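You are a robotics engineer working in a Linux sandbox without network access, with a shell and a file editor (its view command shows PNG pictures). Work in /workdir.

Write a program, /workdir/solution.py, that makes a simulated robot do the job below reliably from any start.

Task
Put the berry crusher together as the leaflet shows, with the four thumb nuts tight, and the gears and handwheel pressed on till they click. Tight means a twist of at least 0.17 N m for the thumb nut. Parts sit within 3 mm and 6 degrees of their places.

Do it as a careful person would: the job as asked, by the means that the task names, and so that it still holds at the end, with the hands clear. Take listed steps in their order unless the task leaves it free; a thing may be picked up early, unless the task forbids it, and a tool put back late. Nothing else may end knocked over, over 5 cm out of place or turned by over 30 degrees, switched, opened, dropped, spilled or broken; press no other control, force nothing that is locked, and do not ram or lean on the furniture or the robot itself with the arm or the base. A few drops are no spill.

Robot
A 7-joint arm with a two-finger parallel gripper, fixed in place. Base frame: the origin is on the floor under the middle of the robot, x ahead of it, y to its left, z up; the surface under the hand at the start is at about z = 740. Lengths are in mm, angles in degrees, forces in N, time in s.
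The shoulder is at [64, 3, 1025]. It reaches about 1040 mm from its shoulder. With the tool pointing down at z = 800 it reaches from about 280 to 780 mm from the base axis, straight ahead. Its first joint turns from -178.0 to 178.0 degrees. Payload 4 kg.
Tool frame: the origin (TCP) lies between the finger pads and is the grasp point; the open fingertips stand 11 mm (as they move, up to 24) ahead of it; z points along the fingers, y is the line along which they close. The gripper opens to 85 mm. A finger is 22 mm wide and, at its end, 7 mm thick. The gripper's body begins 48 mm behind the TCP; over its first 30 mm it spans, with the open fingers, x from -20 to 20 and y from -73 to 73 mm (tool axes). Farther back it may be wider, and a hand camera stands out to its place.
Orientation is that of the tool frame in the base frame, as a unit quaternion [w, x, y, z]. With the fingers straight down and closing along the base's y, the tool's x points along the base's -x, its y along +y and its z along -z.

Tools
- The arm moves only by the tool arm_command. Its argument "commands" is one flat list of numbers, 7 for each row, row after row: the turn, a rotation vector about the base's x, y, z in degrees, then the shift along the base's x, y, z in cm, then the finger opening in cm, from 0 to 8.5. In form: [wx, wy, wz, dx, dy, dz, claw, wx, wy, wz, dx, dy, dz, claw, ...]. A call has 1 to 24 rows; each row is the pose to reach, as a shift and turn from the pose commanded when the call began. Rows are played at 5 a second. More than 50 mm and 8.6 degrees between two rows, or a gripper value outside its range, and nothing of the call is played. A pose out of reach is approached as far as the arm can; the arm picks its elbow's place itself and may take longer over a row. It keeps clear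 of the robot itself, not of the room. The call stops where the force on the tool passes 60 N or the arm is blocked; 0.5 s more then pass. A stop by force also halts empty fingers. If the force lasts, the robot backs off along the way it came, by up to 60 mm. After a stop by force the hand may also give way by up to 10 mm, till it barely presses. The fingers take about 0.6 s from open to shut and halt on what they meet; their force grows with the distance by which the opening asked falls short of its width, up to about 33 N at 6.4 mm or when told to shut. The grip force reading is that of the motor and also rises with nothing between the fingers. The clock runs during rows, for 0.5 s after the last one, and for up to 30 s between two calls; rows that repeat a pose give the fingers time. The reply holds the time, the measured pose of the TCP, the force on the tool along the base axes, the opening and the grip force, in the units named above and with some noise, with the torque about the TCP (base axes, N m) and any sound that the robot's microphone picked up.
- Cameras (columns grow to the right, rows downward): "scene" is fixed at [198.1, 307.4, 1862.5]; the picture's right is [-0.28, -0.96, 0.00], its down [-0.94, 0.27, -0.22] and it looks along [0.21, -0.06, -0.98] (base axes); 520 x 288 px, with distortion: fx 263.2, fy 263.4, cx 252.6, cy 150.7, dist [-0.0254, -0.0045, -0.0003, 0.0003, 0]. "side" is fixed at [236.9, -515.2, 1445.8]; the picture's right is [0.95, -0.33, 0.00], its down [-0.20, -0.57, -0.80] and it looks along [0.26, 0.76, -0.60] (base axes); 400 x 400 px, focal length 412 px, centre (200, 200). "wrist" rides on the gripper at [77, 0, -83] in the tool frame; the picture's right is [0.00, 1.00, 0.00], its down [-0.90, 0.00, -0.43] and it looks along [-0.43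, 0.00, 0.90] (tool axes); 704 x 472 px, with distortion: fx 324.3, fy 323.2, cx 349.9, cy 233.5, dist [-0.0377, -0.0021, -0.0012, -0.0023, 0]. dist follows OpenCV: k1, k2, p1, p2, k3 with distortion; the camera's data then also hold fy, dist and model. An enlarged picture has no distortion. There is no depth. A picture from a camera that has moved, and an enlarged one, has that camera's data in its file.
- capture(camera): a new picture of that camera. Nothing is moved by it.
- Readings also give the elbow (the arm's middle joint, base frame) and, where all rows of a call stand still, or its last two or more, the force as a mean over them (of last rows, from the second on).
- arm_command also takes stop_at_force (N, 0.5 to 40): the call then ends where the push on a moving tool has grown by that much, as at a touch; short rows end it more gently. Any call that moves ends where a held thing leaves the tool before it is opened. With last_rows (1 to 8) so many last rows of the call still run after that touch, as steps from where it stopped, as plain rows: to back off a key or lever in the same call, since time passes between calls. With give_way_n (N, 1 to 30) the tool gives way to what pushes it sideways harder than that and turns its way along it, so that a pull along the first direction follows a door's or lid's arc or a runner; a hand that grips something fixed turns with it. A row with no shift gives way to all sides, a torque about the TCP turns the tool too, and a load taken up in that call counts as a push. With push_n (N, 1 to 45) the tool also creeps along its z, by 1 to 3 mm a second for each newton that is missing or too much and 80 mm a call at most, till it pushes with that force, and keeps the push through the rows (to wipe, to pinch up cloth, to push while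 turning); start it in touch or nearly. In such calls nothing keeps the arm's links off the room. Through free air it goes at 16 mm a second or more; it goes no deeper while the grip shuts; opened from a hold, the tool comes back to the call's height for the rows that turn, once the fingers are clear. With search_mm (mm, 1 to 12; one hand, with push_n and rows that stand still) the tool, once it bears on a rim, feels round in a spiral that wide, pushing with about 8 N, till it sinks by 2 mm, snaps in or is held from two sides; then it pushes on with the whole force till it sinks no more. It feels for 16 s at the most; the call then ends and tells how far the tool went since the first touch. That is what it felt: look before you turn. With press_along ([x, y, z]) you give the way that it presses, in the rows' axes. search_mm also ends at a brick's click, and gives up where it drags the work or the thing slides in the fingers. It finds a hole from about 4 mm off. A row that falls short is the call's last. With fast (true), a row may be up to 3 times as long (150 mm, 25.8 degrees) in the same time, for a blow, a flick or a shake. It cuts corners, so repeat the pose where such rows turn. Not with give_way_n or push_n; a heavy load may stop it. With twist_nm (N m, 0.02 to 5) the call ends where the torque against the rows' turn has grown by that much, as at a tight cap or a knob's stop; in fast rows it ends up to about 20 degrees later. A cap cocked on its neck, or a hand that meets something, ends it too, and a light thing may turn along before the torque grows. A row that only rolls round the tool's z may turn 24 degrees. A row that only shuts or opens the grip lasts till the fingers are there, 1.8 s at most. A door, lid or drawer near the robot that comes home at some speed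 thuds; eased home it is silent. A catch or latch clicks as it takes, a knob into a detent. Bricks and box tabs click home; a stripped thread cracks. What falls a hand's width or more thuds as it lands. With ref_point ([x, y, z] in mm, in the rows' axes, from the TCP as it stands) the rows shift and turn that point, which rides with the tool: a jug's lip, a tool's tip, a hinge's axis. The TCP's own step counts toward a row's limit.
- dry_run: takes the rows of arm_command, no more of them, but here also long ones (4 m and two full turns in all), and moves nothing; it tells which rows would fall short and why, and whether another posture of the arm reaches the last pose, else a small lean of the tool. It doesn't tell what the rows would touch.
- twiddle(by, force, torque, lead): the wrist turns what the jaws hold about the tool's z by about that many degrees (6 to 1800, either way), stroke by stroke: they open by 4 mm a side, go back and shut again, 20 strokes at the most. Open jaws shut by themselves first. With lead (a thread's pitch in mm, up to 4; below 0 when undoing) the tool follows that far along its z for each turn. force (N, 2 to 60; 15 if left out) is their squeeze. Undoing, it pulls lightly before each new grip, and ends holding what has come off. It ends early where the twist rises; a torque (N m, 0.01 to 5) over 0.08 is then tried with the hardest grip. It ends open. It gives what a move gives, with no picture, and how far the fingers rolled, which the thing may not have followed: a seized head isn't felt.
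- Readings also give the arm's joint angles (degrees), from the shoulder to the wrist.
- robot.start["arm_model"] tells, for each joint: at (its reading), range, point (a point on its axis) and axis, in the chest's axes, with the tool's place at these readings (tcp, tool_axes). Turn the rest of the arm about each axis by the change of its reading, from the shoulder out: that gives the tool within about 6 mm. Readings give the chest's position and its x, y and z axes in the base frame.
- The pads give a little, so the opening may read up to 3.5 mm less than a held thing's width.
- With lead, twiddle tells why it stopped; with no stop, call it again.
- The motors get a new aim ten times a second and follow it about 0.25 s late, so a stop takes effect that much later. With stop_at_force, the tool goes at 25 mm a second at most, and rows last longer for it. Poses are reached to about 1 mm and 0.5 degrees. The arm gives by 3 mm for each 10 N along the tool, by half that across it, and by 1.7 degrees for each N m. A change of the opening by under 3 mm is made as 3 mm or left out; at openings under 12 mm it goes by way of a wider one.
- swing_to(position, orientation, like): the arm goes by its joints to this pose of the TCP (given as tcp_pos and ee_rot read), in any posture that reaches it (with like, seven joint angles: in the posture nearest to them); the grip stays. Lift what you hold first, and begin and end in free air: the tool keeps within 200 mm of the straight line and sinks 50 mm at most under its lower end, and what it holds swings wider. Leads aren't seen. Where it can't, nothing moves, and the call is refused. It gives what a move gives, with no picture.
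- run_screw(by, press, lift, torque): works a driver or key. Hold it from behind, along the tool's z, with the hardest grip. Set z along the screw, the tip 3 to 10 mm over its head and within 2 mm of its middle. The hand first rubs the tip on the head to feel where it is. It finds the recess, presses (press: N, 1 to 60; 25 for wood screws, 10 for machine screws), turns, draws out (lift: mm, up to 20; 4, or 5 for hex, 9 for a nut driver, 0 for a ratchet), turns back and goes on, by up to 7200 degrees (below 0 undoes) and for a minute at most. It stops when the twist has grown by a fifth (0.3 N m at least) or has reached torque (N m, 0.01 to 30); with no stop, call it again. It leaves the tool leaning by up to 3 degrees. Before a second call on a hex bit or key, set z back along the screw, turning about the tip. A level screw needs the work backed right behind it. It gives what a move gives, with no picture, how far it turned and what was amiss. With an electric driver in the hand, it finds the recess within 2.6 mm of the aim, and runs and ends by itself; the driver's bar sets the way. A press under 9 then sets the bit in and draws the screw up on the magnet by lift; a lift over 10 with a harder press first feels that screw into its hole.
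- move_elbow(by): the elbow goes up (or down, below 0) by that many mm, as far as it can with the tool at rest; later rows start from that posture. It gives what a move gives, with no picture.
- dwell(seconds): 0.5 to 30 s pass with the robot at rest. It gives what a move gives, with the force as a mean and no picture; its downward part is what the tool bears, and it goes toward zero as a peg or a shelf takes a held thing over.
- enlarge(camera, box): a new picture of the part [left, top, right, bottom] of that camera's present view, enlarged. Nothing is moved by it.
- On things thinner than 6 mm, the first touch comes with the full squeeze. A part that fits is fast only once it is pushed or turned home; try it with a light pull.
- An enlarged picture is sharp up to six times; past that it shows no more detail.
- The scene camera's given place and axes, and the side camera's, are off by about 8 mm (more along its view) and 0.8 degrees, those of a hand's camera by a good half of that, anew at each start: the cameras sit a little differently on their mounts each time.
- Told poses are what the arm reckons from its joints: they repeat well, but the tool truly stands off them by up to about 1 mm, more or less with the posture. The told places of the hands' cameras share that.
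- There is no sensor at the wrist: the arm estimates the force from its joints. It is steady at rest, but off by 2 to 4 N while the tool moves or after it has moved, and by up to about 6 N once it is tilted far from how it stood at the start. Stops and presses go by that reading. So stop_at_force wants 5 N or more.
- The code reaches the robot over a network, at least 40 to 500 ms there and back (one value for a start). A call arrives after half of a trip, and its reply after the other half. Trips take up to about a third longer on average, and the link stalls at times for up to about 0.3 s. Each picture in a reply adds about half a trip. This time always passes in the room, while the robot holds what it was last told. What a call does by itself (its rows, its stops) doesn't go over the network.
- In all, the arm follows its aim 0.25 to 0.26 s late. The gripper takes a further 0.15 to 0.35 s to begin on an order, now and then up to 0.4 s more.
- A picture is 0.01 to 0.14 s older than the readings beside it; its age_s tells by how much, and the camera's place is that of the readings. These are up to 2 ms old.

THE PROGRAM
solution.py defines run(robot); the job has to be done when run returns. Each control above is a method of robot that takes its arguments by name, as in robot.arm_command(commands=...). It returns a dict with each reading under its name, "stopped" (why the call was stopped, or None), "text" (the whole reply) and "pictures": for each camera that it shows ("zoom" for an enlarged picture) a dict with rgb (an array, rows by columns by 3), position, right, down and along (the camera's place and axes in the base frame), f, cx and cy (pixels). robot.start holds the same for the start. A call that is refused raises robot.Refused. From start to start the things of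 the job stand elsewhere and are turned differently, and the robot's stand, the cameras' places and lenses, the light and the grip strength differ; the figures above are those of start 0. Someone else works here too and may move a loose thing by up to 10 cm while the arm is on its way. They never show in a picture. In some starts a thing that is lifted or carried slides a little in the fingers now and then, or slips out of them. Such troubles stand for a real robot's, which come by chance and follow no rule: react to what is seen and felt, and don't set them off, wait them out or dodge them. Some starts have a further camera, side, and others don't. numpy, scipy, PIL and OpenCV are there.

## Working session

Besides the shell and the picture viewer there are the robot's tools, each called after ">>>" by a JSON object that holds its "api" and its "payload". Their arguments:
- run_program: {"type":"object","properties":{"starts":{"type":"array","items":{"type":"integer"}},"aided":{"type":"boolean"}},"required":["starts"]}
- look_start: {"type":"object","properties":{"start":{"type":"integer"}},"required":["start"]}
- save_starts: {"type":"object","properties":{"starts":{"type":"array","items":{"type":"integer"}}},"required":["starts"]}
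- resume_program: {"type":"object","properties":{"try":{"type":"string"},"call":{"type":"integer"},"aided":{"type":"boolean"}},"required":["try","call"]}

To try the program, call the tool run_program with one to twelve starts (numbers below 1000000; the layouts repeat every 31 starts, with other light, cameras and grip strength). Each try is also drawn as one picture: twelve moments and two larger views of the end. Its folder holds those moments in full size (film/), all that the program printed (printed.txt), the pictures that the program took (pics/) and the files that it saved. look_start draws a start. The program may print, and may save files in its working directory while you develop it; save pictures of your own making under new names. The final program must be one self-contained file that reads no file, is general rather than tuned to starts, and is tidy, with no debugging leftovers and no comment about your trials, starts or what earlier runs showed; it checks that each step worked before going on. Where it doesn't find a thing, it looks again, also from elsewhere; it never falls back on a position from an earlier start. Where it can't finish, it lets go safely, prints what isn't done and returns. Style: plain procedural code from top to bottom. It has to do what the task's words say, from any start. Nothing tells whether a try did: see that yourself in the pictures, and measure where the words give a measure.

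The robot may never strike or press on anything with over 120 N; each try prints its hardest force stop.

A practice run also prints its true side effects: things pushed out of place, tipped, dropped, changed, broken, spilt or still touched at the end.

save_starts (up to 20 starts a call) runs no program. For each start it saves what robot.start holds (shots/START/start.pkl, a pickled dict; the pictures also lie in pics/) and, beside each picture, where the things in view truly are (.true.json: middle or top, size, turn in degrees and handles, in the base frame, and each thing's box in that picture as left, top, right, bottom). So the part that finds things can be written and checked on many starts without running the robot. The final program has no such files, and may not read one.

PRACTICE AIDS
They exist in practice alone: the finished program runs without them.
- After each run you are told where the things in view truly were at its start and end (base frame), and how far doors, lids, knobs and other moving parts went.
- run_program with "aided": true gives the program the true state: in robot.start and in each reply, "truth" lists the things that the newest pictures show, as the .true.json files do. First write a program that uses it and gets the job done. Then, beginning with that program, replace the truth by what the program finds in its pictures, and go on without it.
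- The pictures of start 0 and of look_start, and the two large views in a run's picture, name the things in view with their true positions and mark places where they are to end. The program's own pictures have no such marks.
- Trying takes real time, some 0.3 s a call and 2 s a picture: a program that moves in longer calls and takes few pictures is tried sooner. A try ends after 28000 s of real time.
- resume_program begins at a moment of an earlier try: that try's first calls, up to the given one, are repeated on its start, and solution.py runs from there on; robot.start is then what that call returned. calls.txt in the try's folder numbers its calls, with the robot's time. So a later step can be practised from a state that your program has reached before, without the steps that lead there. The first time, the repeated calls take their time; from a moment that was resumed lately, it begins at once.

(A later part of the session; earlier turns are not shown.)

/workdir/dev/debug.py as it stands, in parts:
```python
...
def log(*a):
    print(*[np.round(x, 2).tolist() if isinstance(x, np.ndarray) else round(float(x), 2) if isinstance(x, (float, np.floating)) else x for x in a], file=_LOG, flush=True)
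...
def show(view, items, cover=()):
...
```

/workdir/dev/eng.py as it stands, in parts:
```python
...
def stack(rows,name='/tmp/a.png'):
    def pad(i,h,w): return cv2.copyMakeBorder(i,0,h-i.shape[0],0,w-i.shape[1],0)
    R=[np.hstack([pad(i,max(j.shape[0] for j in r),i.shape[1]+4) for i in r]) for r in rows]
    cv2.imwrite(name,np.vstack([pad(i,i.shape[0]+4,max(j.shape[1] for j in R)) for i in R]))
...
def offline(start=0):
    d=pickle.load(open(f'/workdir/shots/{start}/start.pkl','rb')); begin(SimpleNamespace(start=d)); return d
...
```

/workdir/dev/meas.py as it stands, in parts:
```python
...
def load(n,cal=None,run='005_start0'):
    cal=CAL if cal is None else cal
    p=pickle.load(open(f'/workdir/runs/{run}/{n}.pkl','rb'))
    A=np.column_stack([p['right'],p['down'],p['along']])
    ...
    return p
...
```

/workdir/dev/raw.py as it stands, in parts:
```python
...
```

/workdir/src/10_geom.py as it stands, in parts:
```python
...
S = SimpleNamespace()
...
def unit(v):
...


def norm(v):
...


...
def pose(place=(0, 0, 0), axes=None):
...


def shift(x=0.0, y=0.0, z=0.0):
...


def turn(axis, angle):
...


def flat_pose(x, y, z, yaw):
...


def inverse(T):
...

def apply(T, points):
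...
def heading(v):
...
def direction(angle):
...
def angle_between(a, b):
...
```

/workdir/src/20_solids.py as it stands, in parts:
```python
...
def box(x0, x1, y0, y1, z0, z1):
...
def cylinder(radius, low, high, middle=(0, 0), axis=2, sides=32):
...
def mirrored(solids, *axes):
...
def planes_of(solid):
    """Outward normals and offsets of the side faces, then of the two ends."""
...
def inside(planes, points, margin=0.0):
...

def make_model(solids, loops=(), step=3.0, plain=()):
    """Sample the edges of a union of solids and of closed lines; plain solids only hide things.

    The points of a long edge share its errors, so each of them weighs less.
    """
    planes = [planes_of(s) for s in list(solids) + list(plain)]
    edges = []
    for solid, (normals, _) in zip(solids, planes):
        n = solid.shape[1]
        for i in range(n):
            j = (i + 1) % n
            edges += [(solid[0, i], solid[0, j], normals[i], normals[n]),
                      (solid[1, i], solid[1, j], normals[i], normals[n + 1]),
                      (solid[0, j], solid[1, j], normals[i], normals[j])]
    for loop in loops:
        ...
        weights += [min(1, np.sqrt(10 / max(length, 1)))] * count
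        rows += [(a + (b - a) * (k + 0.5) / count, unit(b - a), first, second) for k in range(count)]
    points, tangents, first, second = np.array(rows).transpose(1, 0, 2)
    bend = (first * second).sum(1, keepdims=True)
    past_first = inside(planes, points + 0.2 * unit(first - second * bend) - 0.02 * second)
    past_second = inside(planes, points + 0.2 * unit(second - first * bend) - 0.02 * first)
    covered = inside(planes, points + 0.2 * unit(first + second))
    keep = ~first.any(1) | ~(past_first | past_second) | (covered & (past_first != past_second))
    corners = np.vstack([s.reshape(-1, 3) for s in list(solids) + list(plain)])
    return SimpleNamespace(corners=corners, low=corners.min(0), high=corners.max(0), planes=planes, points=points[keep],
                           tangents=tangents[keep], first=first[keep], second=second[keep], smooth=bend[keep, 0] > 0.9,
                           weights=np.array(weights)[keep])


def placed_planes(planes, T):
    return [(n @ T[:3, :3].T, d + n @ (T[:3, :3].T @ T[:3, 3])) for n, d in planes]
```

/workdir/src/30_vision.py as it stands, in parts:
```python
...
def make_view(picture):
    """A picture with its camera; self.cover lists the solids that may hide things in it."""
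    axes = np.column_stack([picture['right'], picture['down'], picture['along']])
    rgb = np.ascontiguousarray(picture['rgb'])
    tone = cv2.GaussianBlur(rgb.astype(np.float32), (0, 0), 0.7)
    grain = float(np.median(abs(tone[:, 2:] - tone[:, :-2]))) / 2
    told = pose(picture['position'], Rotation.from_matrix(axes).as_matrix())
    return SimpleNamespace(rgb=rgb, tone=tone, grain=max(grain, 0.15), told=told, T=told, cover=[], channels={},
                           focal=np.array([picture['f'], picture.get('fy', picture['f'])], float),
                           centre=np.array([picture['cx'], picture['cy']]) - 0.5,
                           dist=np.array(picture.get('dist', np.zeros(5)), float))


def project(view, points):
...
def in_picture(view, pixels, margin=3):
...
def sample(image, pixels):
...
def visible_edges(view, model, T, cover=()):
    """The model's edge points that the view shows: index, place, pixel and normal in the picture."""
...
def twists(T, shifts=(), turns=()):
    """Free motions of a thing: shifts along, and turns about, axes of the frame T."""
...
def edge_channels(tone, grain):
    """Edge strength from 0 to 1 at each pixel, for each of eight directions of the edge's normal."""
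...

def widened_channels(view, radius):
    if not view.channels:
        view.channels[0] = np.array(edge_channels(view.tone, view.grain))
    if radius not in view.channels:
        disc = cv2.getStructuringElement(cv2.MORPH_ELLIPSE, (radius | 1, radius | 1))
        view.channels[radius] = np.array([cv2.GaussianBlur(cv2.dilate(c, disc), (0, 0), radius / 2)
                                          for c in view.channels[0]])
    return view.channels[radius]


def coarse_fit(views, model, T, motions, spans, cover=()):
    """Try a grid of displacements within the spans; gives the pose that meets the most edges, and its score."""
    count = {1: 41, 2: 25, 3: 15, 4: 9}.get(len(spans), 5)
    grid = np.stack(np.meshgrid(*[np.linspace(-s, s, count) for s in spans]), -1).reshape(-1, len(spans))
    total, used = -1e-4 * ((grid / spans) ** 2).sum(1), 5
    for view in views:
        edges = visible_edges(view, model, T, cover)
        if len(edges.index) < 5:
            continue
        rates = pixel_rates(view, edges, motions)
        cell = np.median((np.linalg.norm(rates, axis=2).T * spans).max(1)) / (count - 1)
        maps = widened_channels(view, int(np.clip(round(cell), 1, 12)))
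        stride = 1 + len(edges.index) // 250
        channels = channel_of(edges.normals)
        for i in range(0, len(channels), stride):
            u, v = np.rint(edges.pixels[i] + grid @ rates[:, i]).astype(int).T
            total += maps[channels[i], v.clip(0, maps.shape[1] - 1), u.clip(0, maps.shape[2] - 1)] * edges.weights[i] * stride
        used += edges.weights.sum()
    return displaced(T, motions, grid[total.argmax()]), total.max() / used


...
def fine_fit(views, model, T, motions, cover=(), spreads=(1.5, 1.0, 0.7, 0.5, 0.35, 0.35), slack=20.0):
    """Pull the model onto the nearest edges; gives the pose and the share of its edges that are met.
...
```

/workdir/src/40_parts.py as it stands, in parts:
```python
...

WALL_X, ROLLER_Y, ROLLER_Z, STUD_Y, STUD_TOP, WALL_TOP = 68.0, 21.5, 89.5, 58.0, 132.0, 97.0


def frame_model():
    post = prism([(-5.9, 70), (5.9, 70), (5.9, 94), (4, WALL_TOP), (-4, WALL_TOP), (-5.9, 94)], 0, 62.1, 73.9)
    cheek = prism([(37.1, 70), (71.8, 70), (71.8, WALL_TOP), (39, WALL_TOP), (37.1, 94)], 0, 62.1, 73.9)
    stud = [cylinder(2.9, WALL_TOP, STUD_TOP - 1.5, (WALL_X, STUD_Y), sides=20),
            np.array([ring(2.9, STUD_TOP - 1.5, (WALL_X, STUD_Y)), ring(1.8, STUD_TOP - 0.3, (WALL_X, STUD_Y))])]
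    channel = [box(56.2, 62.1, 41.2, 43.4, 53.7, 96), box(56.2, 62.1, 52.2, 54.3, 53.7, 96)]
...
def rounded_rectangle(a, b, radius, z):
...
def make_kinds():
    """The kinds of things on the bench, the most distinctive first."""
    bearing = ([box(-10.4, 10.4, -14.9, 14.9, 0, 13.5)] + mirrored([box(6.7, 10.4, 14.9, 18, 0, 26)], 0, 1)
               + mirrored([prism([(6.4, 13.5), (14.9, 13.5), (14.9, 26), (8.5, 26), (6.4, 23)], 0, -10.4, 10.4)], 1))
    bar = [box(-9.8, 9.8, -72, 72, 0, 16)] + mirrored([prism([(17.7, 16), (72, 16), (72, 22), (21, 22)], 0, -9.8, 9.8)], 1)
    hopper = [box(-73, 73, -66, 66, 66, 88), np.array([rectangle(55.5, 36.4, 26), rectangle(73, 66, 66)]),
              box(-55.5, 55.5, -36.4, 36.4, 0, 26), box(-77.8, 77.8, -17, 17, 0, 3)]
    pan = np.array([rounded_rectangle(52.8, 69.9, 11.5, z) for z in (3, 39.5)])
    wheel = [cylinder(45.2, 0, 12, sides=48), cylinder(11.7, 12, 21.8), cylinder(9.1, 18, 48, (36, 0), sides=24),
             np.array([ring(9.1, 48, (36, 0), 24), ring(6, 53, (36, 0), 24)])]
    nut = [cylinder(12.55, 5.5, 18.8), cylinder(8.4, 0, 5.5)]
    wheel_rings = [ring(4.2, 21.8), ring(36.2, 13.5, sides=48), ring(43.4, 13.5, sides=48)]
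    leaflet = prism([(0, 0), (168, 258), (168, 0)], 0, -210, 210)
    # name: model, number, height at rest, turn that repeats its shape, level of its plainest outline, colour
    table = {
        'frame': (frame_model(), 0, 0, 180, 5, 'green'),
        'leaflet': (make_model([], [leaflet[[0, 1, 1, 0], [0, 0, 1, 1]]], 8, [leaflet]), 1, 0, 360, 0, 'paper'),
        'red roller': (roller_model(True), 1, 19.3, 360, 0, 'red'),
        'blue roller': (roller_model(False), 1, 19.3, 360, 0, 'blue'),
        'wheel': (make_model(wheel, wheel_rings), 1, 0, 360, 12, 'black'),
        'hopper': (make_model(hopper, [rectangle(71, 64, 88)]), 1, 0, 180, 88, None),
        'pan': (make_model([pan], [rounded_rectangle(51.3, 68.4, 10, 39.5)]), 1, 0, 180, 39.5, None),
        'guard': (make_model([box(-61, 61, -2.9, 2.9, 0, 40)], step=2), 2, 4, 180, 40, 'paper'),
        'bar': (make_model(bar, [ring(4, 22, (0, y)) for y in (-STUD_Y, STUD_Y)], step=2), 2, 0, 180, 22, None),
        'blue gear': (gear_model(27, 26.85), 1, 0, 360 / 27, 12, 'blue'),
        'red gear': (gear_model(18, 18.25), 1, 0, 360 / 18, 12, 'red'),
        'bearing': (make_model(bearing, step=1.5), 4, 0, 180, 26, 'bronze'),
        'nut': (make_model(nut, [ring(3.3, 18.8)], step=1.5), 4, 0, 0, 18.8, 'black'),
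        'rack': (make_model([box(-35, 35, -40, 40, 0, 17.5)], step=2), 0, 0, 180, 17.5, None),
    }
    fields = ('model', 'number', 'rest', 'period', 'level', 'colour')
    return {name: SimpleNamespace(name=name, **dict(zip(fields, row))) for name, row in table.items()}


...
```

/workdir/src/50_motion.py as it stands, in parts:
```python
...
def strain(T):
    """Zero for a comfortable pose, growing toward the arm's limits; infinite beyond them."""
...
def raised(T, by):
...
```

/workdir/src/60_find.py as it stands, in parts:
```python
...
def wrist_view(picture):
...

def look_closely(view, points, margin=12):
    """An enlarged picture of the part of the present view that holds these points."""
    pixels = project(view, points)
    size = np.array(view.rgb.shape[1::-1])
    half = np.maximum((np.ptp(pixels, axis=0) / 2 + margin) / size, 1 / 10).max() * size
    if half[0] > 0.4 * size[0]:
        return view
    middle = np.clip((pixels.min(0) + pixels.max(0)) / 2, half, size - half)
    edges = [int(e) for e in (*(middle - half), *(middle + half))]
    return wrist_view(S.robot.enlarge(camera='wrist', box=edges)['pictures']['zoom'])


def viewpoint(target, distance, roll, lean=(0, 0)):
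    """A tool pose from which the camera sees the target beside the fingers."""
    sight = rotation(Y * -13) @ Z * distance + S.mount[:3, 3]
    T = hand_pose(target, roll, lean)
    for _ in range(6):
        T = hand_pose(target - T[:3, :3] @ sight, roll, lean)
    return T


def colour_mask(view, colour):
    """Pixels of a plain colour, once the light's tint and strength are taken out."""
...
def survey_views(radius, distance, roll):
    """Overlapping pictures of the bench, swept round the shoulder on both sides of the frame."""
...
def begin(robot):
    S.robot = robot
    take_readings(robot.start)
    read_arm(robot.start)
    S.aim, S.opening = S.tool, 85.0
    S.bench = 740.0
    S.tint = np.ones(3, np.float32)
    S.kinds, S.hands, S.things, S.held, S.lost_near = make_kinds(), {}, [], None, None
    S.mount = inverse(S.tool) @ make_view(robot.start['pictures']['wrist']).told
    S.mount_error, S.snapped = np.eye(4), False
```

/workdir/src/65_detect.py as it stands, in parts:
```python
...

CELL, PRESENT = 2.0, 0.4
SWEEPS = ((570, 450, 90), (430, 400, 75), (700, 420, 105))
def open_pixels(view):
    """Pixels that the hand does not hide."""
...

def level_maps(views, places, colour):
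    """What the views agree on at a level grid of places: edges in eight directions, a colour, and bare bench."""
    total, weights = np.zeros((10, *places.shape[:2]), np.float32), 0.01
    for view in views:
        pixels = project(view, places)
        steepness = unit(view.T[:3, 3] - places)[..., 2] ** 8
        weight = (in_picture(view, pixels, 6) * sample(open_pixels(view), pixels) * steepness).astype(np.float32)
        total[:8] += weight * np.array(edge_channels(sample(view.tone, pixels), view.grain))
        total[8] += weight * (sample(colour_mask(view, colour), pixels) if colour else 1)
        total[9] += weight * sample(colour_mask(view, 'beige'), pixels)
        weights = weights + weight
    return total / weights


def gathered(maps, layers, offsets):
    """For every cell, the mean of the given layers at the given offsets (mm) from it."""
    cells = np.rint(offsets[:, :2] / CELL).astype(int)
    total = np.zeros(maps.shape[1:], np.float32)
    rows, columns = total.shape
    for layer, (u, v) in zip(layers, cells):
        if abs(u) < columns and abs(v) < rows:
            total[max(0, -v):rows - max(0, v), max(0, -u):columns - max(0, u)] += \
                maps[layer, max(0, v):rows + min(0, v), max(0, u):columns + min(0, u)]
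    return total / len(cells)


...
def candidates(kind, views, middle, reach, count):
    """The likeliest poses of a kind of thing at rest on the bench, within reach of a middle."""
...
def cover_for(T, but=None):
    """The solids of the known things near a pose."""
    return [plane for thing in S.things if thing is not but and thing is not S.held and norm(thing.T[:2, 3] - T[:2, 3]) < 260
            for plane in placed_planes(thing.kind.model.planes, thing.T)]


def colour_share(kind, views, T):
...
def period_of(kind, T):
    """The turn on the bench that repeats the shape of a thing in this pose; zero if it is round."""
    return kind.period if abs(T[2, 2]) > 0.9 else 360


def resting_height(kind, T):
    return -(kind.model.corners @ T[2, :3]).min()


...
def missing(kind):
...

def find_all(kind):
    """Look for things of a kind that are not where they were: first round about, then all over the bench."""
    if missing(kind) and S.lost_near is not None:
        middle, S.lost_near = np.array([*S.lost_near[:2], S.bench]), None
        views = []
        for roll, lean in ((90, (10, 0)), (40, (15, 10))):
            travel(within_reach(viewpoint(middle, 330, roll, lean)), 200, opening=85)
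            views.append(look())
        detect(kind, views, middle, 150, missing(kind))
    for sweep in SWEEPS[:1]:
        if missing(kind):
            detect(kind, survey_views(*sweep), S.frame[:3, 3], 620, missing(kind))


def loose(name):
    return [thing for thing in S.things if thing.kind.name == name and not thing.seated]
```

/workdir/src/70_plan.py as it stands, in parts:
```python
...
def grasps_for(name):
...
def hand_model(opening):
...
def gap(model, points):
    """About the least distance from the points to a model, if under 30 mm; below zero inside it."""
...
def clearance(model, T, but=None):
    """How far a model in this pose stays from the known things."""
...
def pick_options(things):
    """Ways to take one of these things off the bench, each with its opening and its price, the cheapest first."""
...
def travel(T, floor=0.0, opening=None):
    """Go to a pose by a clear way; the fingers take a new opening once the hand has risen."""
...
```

View /tmp/a.png

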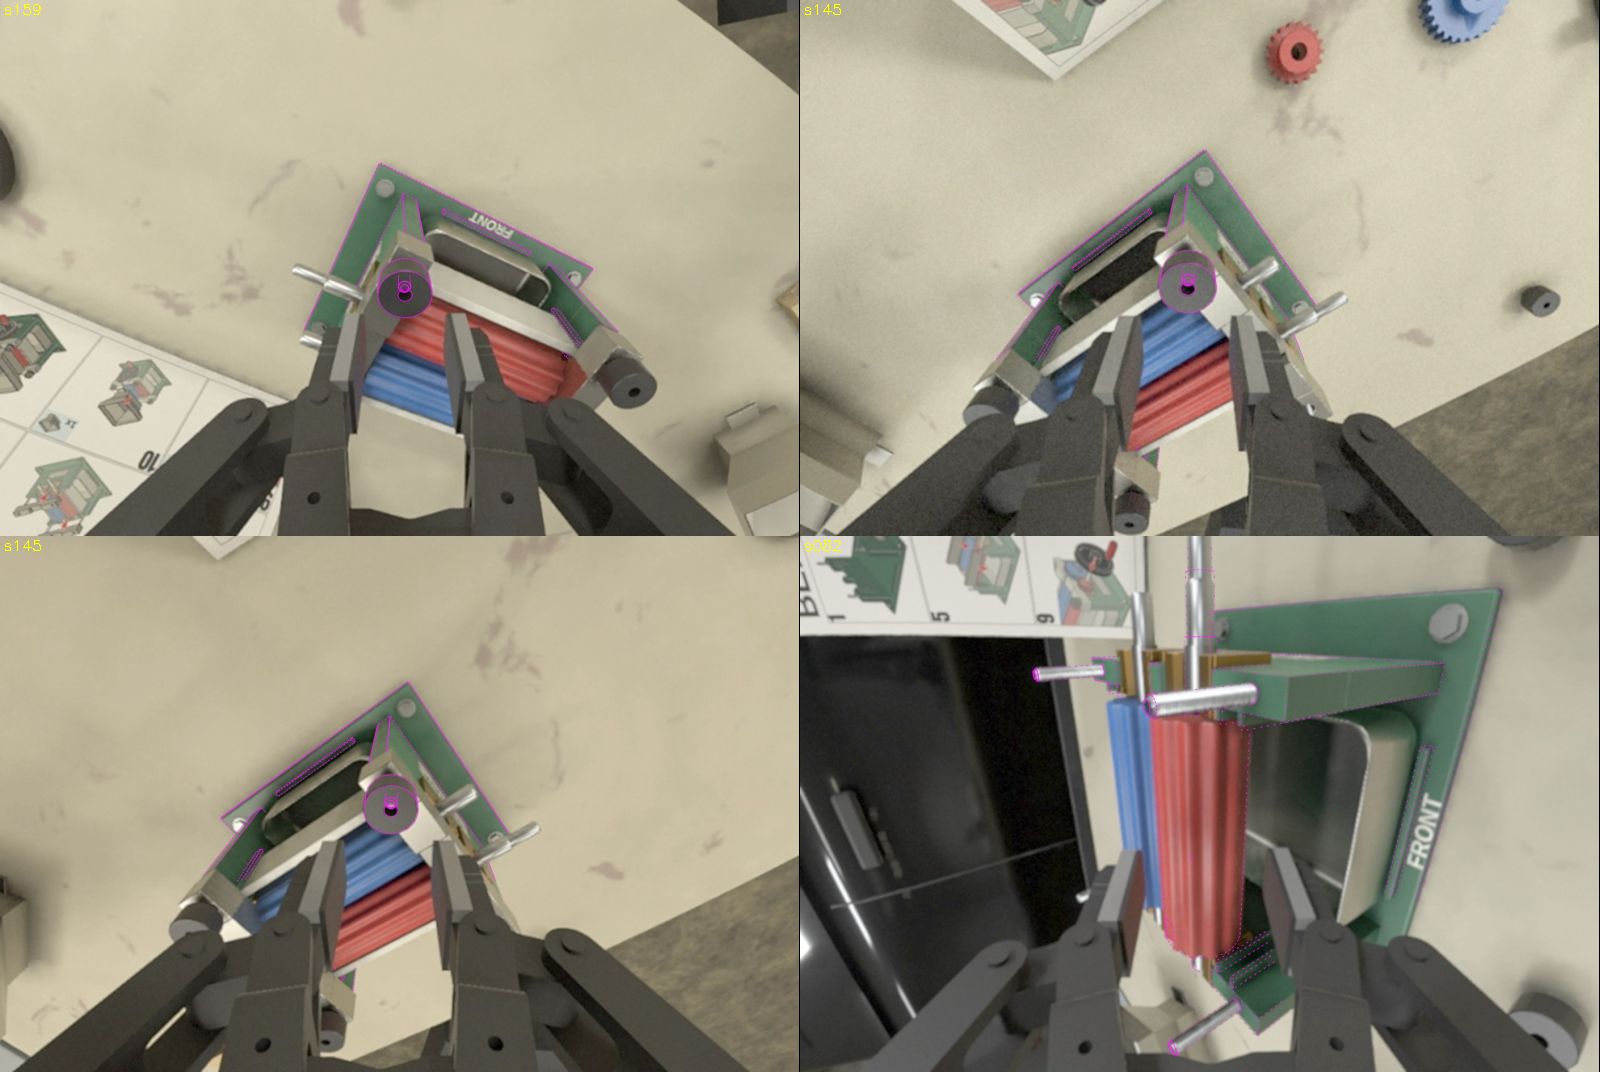

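```bash
cd /workdir
cat >> dev/eng.py <<'E'
def load_ck(run,label):
    d=pickle.load(open(glob.glob(f'/workdir/runs/{run}*/ck_{label}.pkl')[0],'rb')); d.pop('N'); kinds=S.kinds
    vars(S).update(d); S.things=[SimpleNamespace(**{**t,'kind':kinds[t['kind']]}) for t in d['things']]; S.held=None
def rss():
    import resource; return resource.getrusage(resource.RUSAGE_SELF).ru_maxrss//1024
def fc(T): M=inverse(S.frame)@T; return np.r_[M[:3,3],heading(M[:3,0])].round(1)
E
cat > /tmp/q.py <<'E'
exec(open('/workdir/dev/eng.py').read())
offline(0); print('rss',rss())
load_ck('019_start36','s10')
for t in S.things: 
    if not t.seated: print(t.kind.name,fc(t.T))
bar=loose('bar')[0]
t0=time.time(); o=list(pick_options([bar])); print(len(o),time.time()-t0,rss())
for g in grasps_for('bar'):
    T=bar.T@g.pick
    st=max(strain(T), strain(T @ shift(z=-70)), strain(raised(T, 50)))
    if abs(g.G[1,3])<20 and g.G[2,3]>0: print(g.tilt,g.G[:3,3].round(),st,clearance(hand_model(26),T,bar),[ (t.kind.name) for t in S.things if t is not bar and min(gap(t.kind.model,apply(inverse(t.T)@T,hand_model(26).points)),gap(hand_model(26),apply(inverse(T)@t.T,t.kind.model.points)))<1])
E
python3 /tmp/q.py | awk 'NR<14 || NR%4==0' | head -40; python3 dev/raw.py 2 0,0,704,472 1 019_start36:14,102
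```

```text
rss 111
leaflet [228.1 138.5   0.   -5.6]
wheel [260.3  45.8   0.  173.5]
hopper [-403.9   41.2    0.    56.4]
bar [ -10.1 -112.1    0.    87.5]
blue gear [ 457.1 -181.4    0.    46.4]
red gear [-101.4  136.4    0.    48.3]
nut [131.6  11.3   0.   44.9]
nut [ 221.7 -227.3    0.    44.9]
nut [138.5  80.7   0.   44.9]
nut [ 242.  -175.5    0.    44.9]
rack [-268.2 -131.8    0.  -172.3]
0 6.384392976760864 111
0 [-0. 12. 26.] 0.0 -3.5369175595906697 ['guard']
-8 [-0. -3. 28.] 0.0 -1.977701752643803 ['guard']
-8 [ -0. -15.  32.] 0.0 0.045881036843113066 ['guard']
8 [-0. 15. 28.] 0.0 -4.551388022072832 ['pan', 'guard']
-16 [-0. -5. 29.] 0.0 -3.0547720071008655 ['pan', 'guard']
-16 [ -0. -18.  33.] 0.0 -0.9016693538310747 ['guard']
16 [-0. 17. 29.] 0.0 -7.131660747495207 ['frame', 'pan', 'guard', 'bar']
-24 [-0. -8. 29.] 0.0 -3.4421025899609887 ['pan', 'guard']
-24 [-0. 20. 33.] 0.0 -3.7644132149798466 ['pan', 'guard']
24 [-0. -2. 33.] 0.0 -5.771411272739709 ['pan', 'guard', 'bar']
-32 [-0. 18. 29.] 0.030731561017468323 -4.47698164754226 ['pan', 'guard']
32 [-0. 12. 29.] 0.0 -12.311893687625576 ['frame', 'pan', 'guard', 'bar', 'bearing']
32 [-0.  2. 33.] 0.0 -10.363255120440328 ['frame', 'pan', 'guard', 'bar']
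-40 [-0. 15. 28.] 0.35158523079822146 -4.990708437320709 ['pan', 'guard']
40 [-0. 15. 28.] 0.0 -18.687091031319078 ['frame', 'pan', 'guard', 'bar', 'bearing']
40 [-0.  7. 32.] 0.0 -12.56518773828114 ['frame', 'pan', 'guard', 'bar', 'bearing']
0 [ 0. 12. 26.] 0.0 -3.536917559590691 ['guard']
-8 [ 0.  3. 28.] 0.0 -4.075541854078978 ['pan', 'guard']
-8 [ 0. -9. 32.] 0.0 -2.211988219763249 ['guard']
8 [ 0.  9. 28.] 0.0 -2.454759719929097 ['guard']
-16 [ 0.  5. 29.] 0.0 -5.6594610564230265 ['pan', 'guard', 'bar']
-16 [ 0. -6. 33.] 0.0 -3.7279969882765 ['guard']
16 [ 0.  7. 29.] 0.0 -3.2092582092544397 ['pan', 'guard']
-24 [ 0.  8. 29.] 0.0 -7.544429047622556 ['frame', 'pan', 'guard', 'bar']
-24 [  0. -20.  33.] 0.0 -5.170649647273194 ['pan', 'guard']
24 [ 0.  2. 33.] 0.0 -3.5283425114261036 ['pan', 'guard']
-32 [  0. -18.  29.] 0.03001582131000049 -6.5328732180551965 ['pan', 'guard', 'bar']
```

View /tmp/a.png

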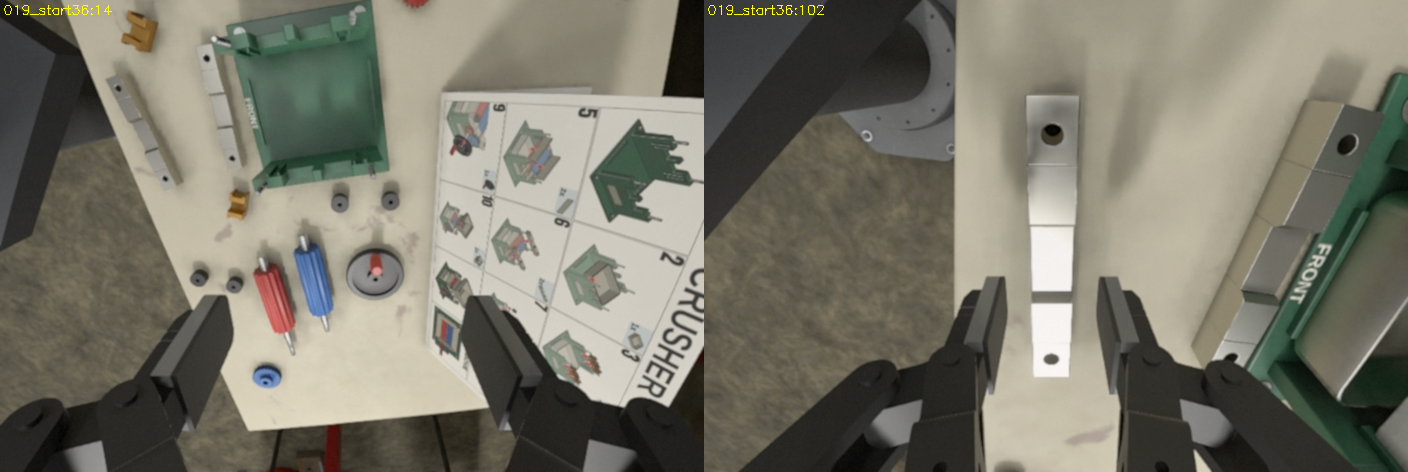

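```bash
cd /workdir && cp -r src /tmp/src_ctx4a && python3 - <<'E'
def sub(p,a,b,n=1):
    s=open(p).read(); assert a in s,(p,a); open(p,'w').write(s.replace(a,b,n))
def cut(p,a,b,new):
    s=open(p).read(); i=s.index(a); j=s.index(b,i) if b else len(s); open(p,'w').write(s[:i]+new+s[j:])

# --- solids: hollow things
p='src/20_solids.py'
sub(p,'''def make_model(solids, loops=(), step=3.0, plain=()):
    """Sample the edges of a union of solids and of closed lines; plain solids only hide things.

    The points of a long edge share its errors, so each of them weighs less.
    """
    planes = [planes_of(s) for s in list(solids) + list(plain)]
''','''def make_model(solids, loops=(), step=3.0, walls=None):
    """Sample the edges of a union of solids and of closed lines. Other things meet its walls, where these differ.

    The points of a long edge share its errors, so each of them weighs less.
    """
    planes = [planes_of(s) for s in solids]
''')
cut(p,"    corners = np.vstack([s.reshape","def placed_planes",'''    corners = np.vstack([s.reshape(-1, 3) for s in solids or walls])
    return SimpleNamespace(corners=corners, low=corners.min(0), high=corners.max(0), planes=planes,
                           walls=[planes_of(s) for s in walls] if walls else planes,
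                           points=points[keep], tangents=tangents[keep], first=first[keep], second=second[keep],
                           smooth=bend[keep, 0] > 0.9, weights=np.array(weights)[keep])


''')

# --- vision: small cache
p='src/30_vision.py'
sub(p,"told=told, T=told, cover=[], channels={},","told=told, T=told, cover=[],")
cut(p,"def widened_channels","def coarse_fit",'''def widened_channels(view, radius):
    """A view's edge channels as bytes, widened by so many pixels; the newest ones are kept for use."""
    maps = next((maps for other, r, maps in S.channels if other is view and r == radius), None)
    if maps is None:
        if radius:
            disc = cv2.getStructuringElement(cv2.MORPH_ELLIPSE, (radius | 1, radius | 1))
            maps = np.array([cv2.GaussianBlur(cv2.dilate(c, disc), (0, 0), radius / 2) for c in widened_channels(view, 0)])
        else:
            maps = np.array([(255 * c).astype(np.uint8) for c in edge_channels(view.tone, view.grain)])
        S.channels = S.channels[-11:] + [(view, radius, maps)]
    return maps


''')
sub(p,"""            total += maps[channels[i], v.clip(0, maps.shape[1] - 1), u.clip(0, maps.shape[2] - 1)] * edges.weights[i] * stride
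""","""            strength = maps[channels[i], v.clip(0, maps.shape[1] - 1), u.clip(0, maps.shape[2] - 1)]
            total += strength * (edges.weights[i] * stride / 255)
""")

p='src/40_parts.py'
sub(p,"""    wheel = [cylinder(45.2""","""    pan_walls = [box(-52.8, 52.8, -69.9, 69.9, 0, 1.2)] + mirrored([box(51, 52.8, -68, 68, 0, 39.5)], 0) \\
        + mirrored([box(-51, 51, 68, 69.9, 0, 39.5)], 1)
    wheel = [cylinder(45.2""")
sub(p,"[rounded_rectangle(51.3, 68.4, 10, 39.5)]), 1","[rounded_rectangle(51.3, 68.4, 10, 39.5)], walls=pan_walls), 1")
sub(p,"""    return {name: SimpleNamespace(name=name, **dict(zip(fields, row))) for name, row in table.items()}
""","""    return {name: SimpleNamespace(name=name, pinches=PINCHES.get(name, ()), **dict(zip(fields, row)))
            for name, row in table.items()}


def rest_pose(kind, side):
    \"\"\"The pose of a thing that lies on one of its sides, with its middle over the origin.\"\"\"
    axis = np.cross(side, -Z)
    M = turn(unit(axis) if norm(axis) > 1e-6 else X, angle_between(side, -Z))
    corners = apply(M, kind.model.corners)
    return pose(-(corners.min(0) + corners.max(0) * (1, 1, 0)) / (2, 2, 1)) @ M


def middle_of(kind, T):
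    return apply(T, (kind.model.low + kind.model.high) / 2)


def is_round(kind):
    return kind.period < 90


def lying_side(kind, T):
    \"\"\"The side on which a thing in this pose lies, as a direction in its own axes.\"\"\"
    down = -T[2, :3]
    if not kind.pinches:
        return -Z
    if is_round(kind) and abs(down[2]) < 0.7:
        return unit(down * (1, 1, 0))
    return np.sign(down) * np.eye(3)[abs(down).argmax()]


def pinches_across(kind, side):
    \"\"\"The level lines along which the fingers can close on a thing that lies on this side.\"\"\"
    if is_round(kind):
        axes = [direction(a) for a in range(0, 180, 15)] if side[2] else [np.cross(side, Z)]
        return [(axis, width, point) for _, width, point in kind.pinches for axis in axes]
    return [pinch for pinch in kind.pinches if pinch[0] @ side == 0]


def turns_left(kind, side):
    \"\"\"How many quarter turns in the fingers stand a thing upright from this side.\"\"\"
    if abs(side[2]) > 0.5:
        return 0 if side[2] < 0 else 2
    return 1 if any(abs(axis[2]) < 0.5 for axis, _, _ in pinches_across(kind, side)) else 2
""")
sub(p,"""WALL_X, ROLLER_Y, ROLLER_Z, STUD_Y, STUD_TOP, WALL_TOP = 68.0, 21.5, 89.5, 58.0, 132.0, 97.0
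""","""WALL_X, ROLLER_Y, ROLLER_Z, STUD_Y, STUD_TOP, WALL_TOP = 68.0, 21.5, 89.5, 58.0, 132.0, 97.0

# Where a part that has toppled can be held: the line along which the fingers close, their opening, a point between them.
PINCHES = {'bearing': [(X, 20.8, (0, 0, 13)), (Y, 36, (0, 0, 13)), (Z, 26, (0, 0, 13))],
           'bar': [(X, 19.6, (0, y, 10)) for y in (0, -40, 40)] + [(Z, 22, (0, y, 11)) for y in (-40, 40)],
           'guard': [(Y, 5.8, (0, 0, 20)), (Z, 40, (0, 0, 20))],
           'nut': [(X, 25.1, (0, 0, 12))], 'red gear': [(X, 36, (0, 0, 6))], 'blue gear': [(X, 53.3, (0, 0, 6))]}
""")

p='src/60_find.py'
cut(p,"def look_closely","def viewpoint",'''def look_closely():
    """The part of the wrist camera's view that lies beside the fingers, enlarged twice."""
    return wrist_view(S.robot.enlarge(camera='wrist', box=[176, 46, 528, 282])['pictures']['zoom'])


''')
sub(p,"    S.mount_error, S.snapped = np.eye(4), False","    S.mount_error, S.snapped, S.channels = np.eye(4), False, []")

p='src/65_detect.py'
cut(p,"def level_maps","def gathered",'''def level_maps(views, places, colour):
    """What the views agree on at a level grid of places: edges in eight directions, a colour, and bare bench."""
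    total, weights = np.zeros((10, *places.shape[:2]), np.float32), np.full(places.shape[:2], 0.01, np.float32)
    for view in views:
        rows, columns = (np.flatnonzero(abs(along - eye) < 420)
                         for along, eye in ((places[:, 0, 1], view.T[1, 3]), (places[0, :, 0], view.T[0, 3])))
        if min(len(rows), len(columns)) < 5:
            continue
        window = np.s_[..., rows[0]:rows[-1], columns[0]:columns[-1]]
        near = places[window[1:]]
        pixels = project(view, near)
        steepness = unit(view.T[:3, 3] - near)[..., 2] ** 8
        weight = (in_picture(view, pixels, 6) * sample(open_pixels(view), pixels) * steepness).astype(np.float32)
        total[window] += weight * np.array(edge_channels(sample(view.tone, pixels), view.grain) + [
            sample(colour_mask(view, colour), pixels) if colour else np.ones_like(weight),
            sample(colour_mask(view, 'beige'), pixels)], np.float32)
        weights[window] += weight
    total /= weights
    return total


''')
sub(p,"for plane in placed_planes(thing.kind.model.planes, thing.T)]","for plane in placed_planes(thing.kind.model.walls, thing.T)]")
sub(p,"""    return kind.period if abs(T[2, 2]) > 0.9 else 360


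def resting_height(kind, T):
    return -(kind.model.corners @ T[2, :3]).min()
""","""    return kind.period if abs(T[2, 2]) > 0.97 else 360
""")
cut(p,"def find_all","def loose",'''def loose(name):
    return [thing for thing in S.things if thing.kind.name == name and not thing.seated]
''')
s=open(p).read(); s=s[:s.rindex('def loose')]; open(p,'w').write(s.rstrip('\n')+'\n\n\n')

open('src/67_lost.py','w').write('''# ---------------------------------------------------------------- finding a part that was moved or has fallen

def new_colour(kind, view):
    """Pixels of a kind's colour that no known thing explains."""
    mask = colour_mask(view, kind.colour)
    for thing in S.things:
        if thing.kind.colour == kind.colour:
            hull = cv2.convexHull(project(view, apply(thing.T, thing.kind.model.corners)).astype(np.int32))
            if hull.min() > -9000:
                cv2.fillConvexPoly(mask, hull, 0)
    return mask


def colour_blobs(kind, views, middle, reach, top):
    """The middles of the blobs in space, up to the height top, on whose colour the views agree; the likeliest first."""
    steps, levels = np.arange(-reach, reach, 4.0), np.arange(3.0, top, 8)
    votes, seen = np.zeros((2, len(levels), len(steps), len(steps)), np.float32)
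    for view in views:
        colour, free = new_colour(kind, view), open_pixels(view)
        for k, z in enumerate(levels):
            pixels = project(view, np.stack(np.broadcast_arrays(middle[0] + steps, middle[1] + steps[:, None], S.bench + z), -1))
            shown = in_picture(view, pixels) * sample(free, pixels)
            votes[k] += shown * sample(colour, pixels)
            seen[k] += shown
    share = ndimage.uniform_filter(votes / np.maximum(seen, 2.4), (1, 2, 2))
    labels, count = ndimage.label(share > 0.55)
    index = np.arange(1, count + 1)
    bulk = ndimage.sum(share ** 4, labels, index) * 4 * 4 * 8 / np.prod(kind.model.high - kind.model.low)
    centres = ndimage.center_of_mass(share ** 8, labels, index)
    return [np.array([middle[0] - reach + 4 * x, middle[1] - reach + 4 * y, S.bench + 3 + 8 * z])
            for size, (z, y, x) in sorted(zip(bulk, centres), key=lambda blob: abs(np.log(blob[0]))) if 0.03 < size < 12]


def leads(kind, views, middle, reach, top):
    """Places, each with a likely turn, where a thing may be: by its upright outline or by its colour."""
    poses = [pose(middle_of(kind, T), T[:3, :3]) for T in candidates(kind, views, middle, reach, 2)]
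    blobs = colour_blobs(kind, views, middle, reach, top)[:3] if kind.colour and kind.pinches else []
    return [pose(blob) for blob in blobs] + [T for T in poses if all(norm(T[:3, 3] - blob) > 6 for blob in blobs)]


def refined(kind, views, T, cover):
    """Fit a thing in all six degrees of freedom; gives the evidence for it, its pose and the share of edges met."""
    motions = twists(pose(middle_of(kind, T)), (X, Y, Z), (X, Y, Z))
    T = coarse_fit(views, kind.model, T, motions[:3], (3, 3, 4), cover)[0]
    T, met = fine_fit(views, kind.model, T, motions, cover, (2.5, 2, 1.5, 1, 1, 0.7, 0.5, 0.5))
    length = sum(visible_edges(view, kind.model, T, cover).weights.sum() for view in views)
    return (met - 0.35) * length, T, met


def locate(kind, views, lead):
    """The best fit of a thing near a lead, on whichever side it lies or leans."""
    model, cover = kind.model, cover_for(lead)
    step = min(30, 1400 / norm(model.high - model.low))
    motions = twists(pose(lead[:3, 3]), (X, Y, Z), (Z,))
    fits = []
    for side in ((-Z, Y, Z) if is_round(kind) else (-Z, Y, X, Z))[:1 if not kind.pinches else 3 if kind.name == 'guard' else 4]:
        M = rest_pose(kind, side)
        M[:3, 3] -= middle_of(kind, M)
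        guesses = [coarse_fit(views, model, lead @ turn(Z, yaw) @ M, motions, (9, 9, 12, min(step, period_of(kind, M) + 1) / 2), cover)
                   for yaw in np.arange(0, period_of(kind, M) or 1, step)]
        fits += [refined(kind, views, T, cover) for T, _ in sorted(guesses, key=lambda fit: -fit[1])[:2]]
    fits.sort(key=lambda fit: -fit[0])
    log('   locate', kind.name, apply(inverse(S.frame), lead[:3, 3]).round(), [(round(f[0]), round(f[2], 2), f[1][2, :3].round(1).tolist()) for f in fits[:4]])
    return fits[0]


def settled(kind, T):
    """The exact pose of a thing that is seen to rest on the bench; else its pose as seen."""
    if 'roller' in kind.name:
        T = T @ turn(X, heading(T[2, [2, 1]]) * -1)
    if kind.name == 'guard' and T[2, 2] < -0.7:
        T = T @ shift(z=40) @ turn(X, 180)
    side = lying_side(kind, T)
    M = rest_pose(kind, side)
    flat = T @ inverse(M)
    if angle_between(flat[:3, 2], Z) < 6 and abs(flat[2, 3] - S.bench) < 2:
        middle = middle_of(kind, T)
        return flat_pose(*middle[:2], S.bench, heading(flat[:3, 0])) @ M
    return T


def inspect(kind, middle):
    """Look at a place from three sides, and add a thing of this kind if it is found near there."""
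    middle, views = np.array([*middle[:2], S.bench + 20]), []
    for roll, lean in ((100, (8, -8)), (0, (-4, 0)), (-100, (8, 8))):
        poses = (viewpoint(middle, 340, roll, (lean[0] + more, lean[1])) for more in (0, 8, 16, 24, -8, -16))
        T = next((T for T in poses if strain(T) < np.inf), None)
        if T is not None:
            travel(T, 180, opening=85)
            views.append(look_closely())
    fits = []
    for lead in leads(kind, views, middle, 150, 150) if len(views) > 1 else ():
        evidence, T, met = locate(kind, views, lead)
        if met > FOUND and colour_share(kind, views, T) > 0.3 and not clashes(kind, T):
            fits.append((evidence, T, met))
            if met > 0.75:
                break
    if fits:
        T = settled(kind, max(fits, key=lambda fit: fit[0])[1])
        log('FOUND', kind.name, apply(inverse(S.frame), middle_of(kind, T)), T[2, :3], max(fits, key=lambda fit: fit[0])[2])
        for view in views: show(view, [(kind.model, T)], cover_for(T))
        S.things.append(SimpleNamespace(kind=kind, T=T, level=T[2, 3], seated=False))


def clashes(kind, T):
    """Whether a thing in this pose would lie well inside a known one or under the bench."""
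    points = apply(T, kind.model.points)
    return inside(cover_for(T), points, -1).mean() > 0.2 or points[:, 2].min() < S.bench - 4 or any(
        other.kind is kind and norm(middle_of(kind, other.T) - middle_of(kind, T)) < 12 for other in S.things)


def find_all(kind):
    """Look for things of a kind that are not where they were: first round about, then all over the bench."""
    places, S.lost_near = [] if S.lost_near is None else [S.lost_near], None
    for sweep in (None,) + SWEEPS:
        if sweep and missing(kind):
            views = survey_views(*sweep)
            places = [T[:3, 3] for T in leads(kind, views, S.frame[:3, 3], 620, 24)][:3] + [S.frame[:3, 3]]
        for place in places:
            if missing(kind):
                inspect(kind, place)


''')
sub('src/65_detect.py',"CELL, PRESENT = 2.0, 0.4","CELL, PRESENT, FOUND = 2.0, 0.4, 0.45")
E
cat src/65_detect.py | sed -n '/^def survey/,$p'
```

```text
def survey():
    """Find the leaflet and all the parts."""
    S.things = [SimpleNamespace(kind=S.kinds['frame'], T=S.frame, seated=True)]
    for sweep in SWEEPS:
        kinds = [kind for kind in S.kinds.values() if missing(kind) > 0]
        views = survey_views(*sweep) if kinds else []
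        for kind in kinds:
            detect(kind, views, S.frame[:3, 3], 620, missing(kind))
    S.used_bench = cv2.convexHull(np.vstack([footprint(thing.kind, thing.T) for thing in S.things]))
    guards = loose('guard')
    if len(guards) == 2:
        middle = (guards[0].T[:3, 3] + guards[1].T[:3, 3]) / 2
        S.things.append(SimpleNamespace(kind=S.kinds['rack'], T=pose((*middle[:2], S.bench), guards[0].T[:3, :3]), seated=False))


def loose(name):
    return [thing for thing in S.things if thing.kind.name == name and not thing.seated]
```

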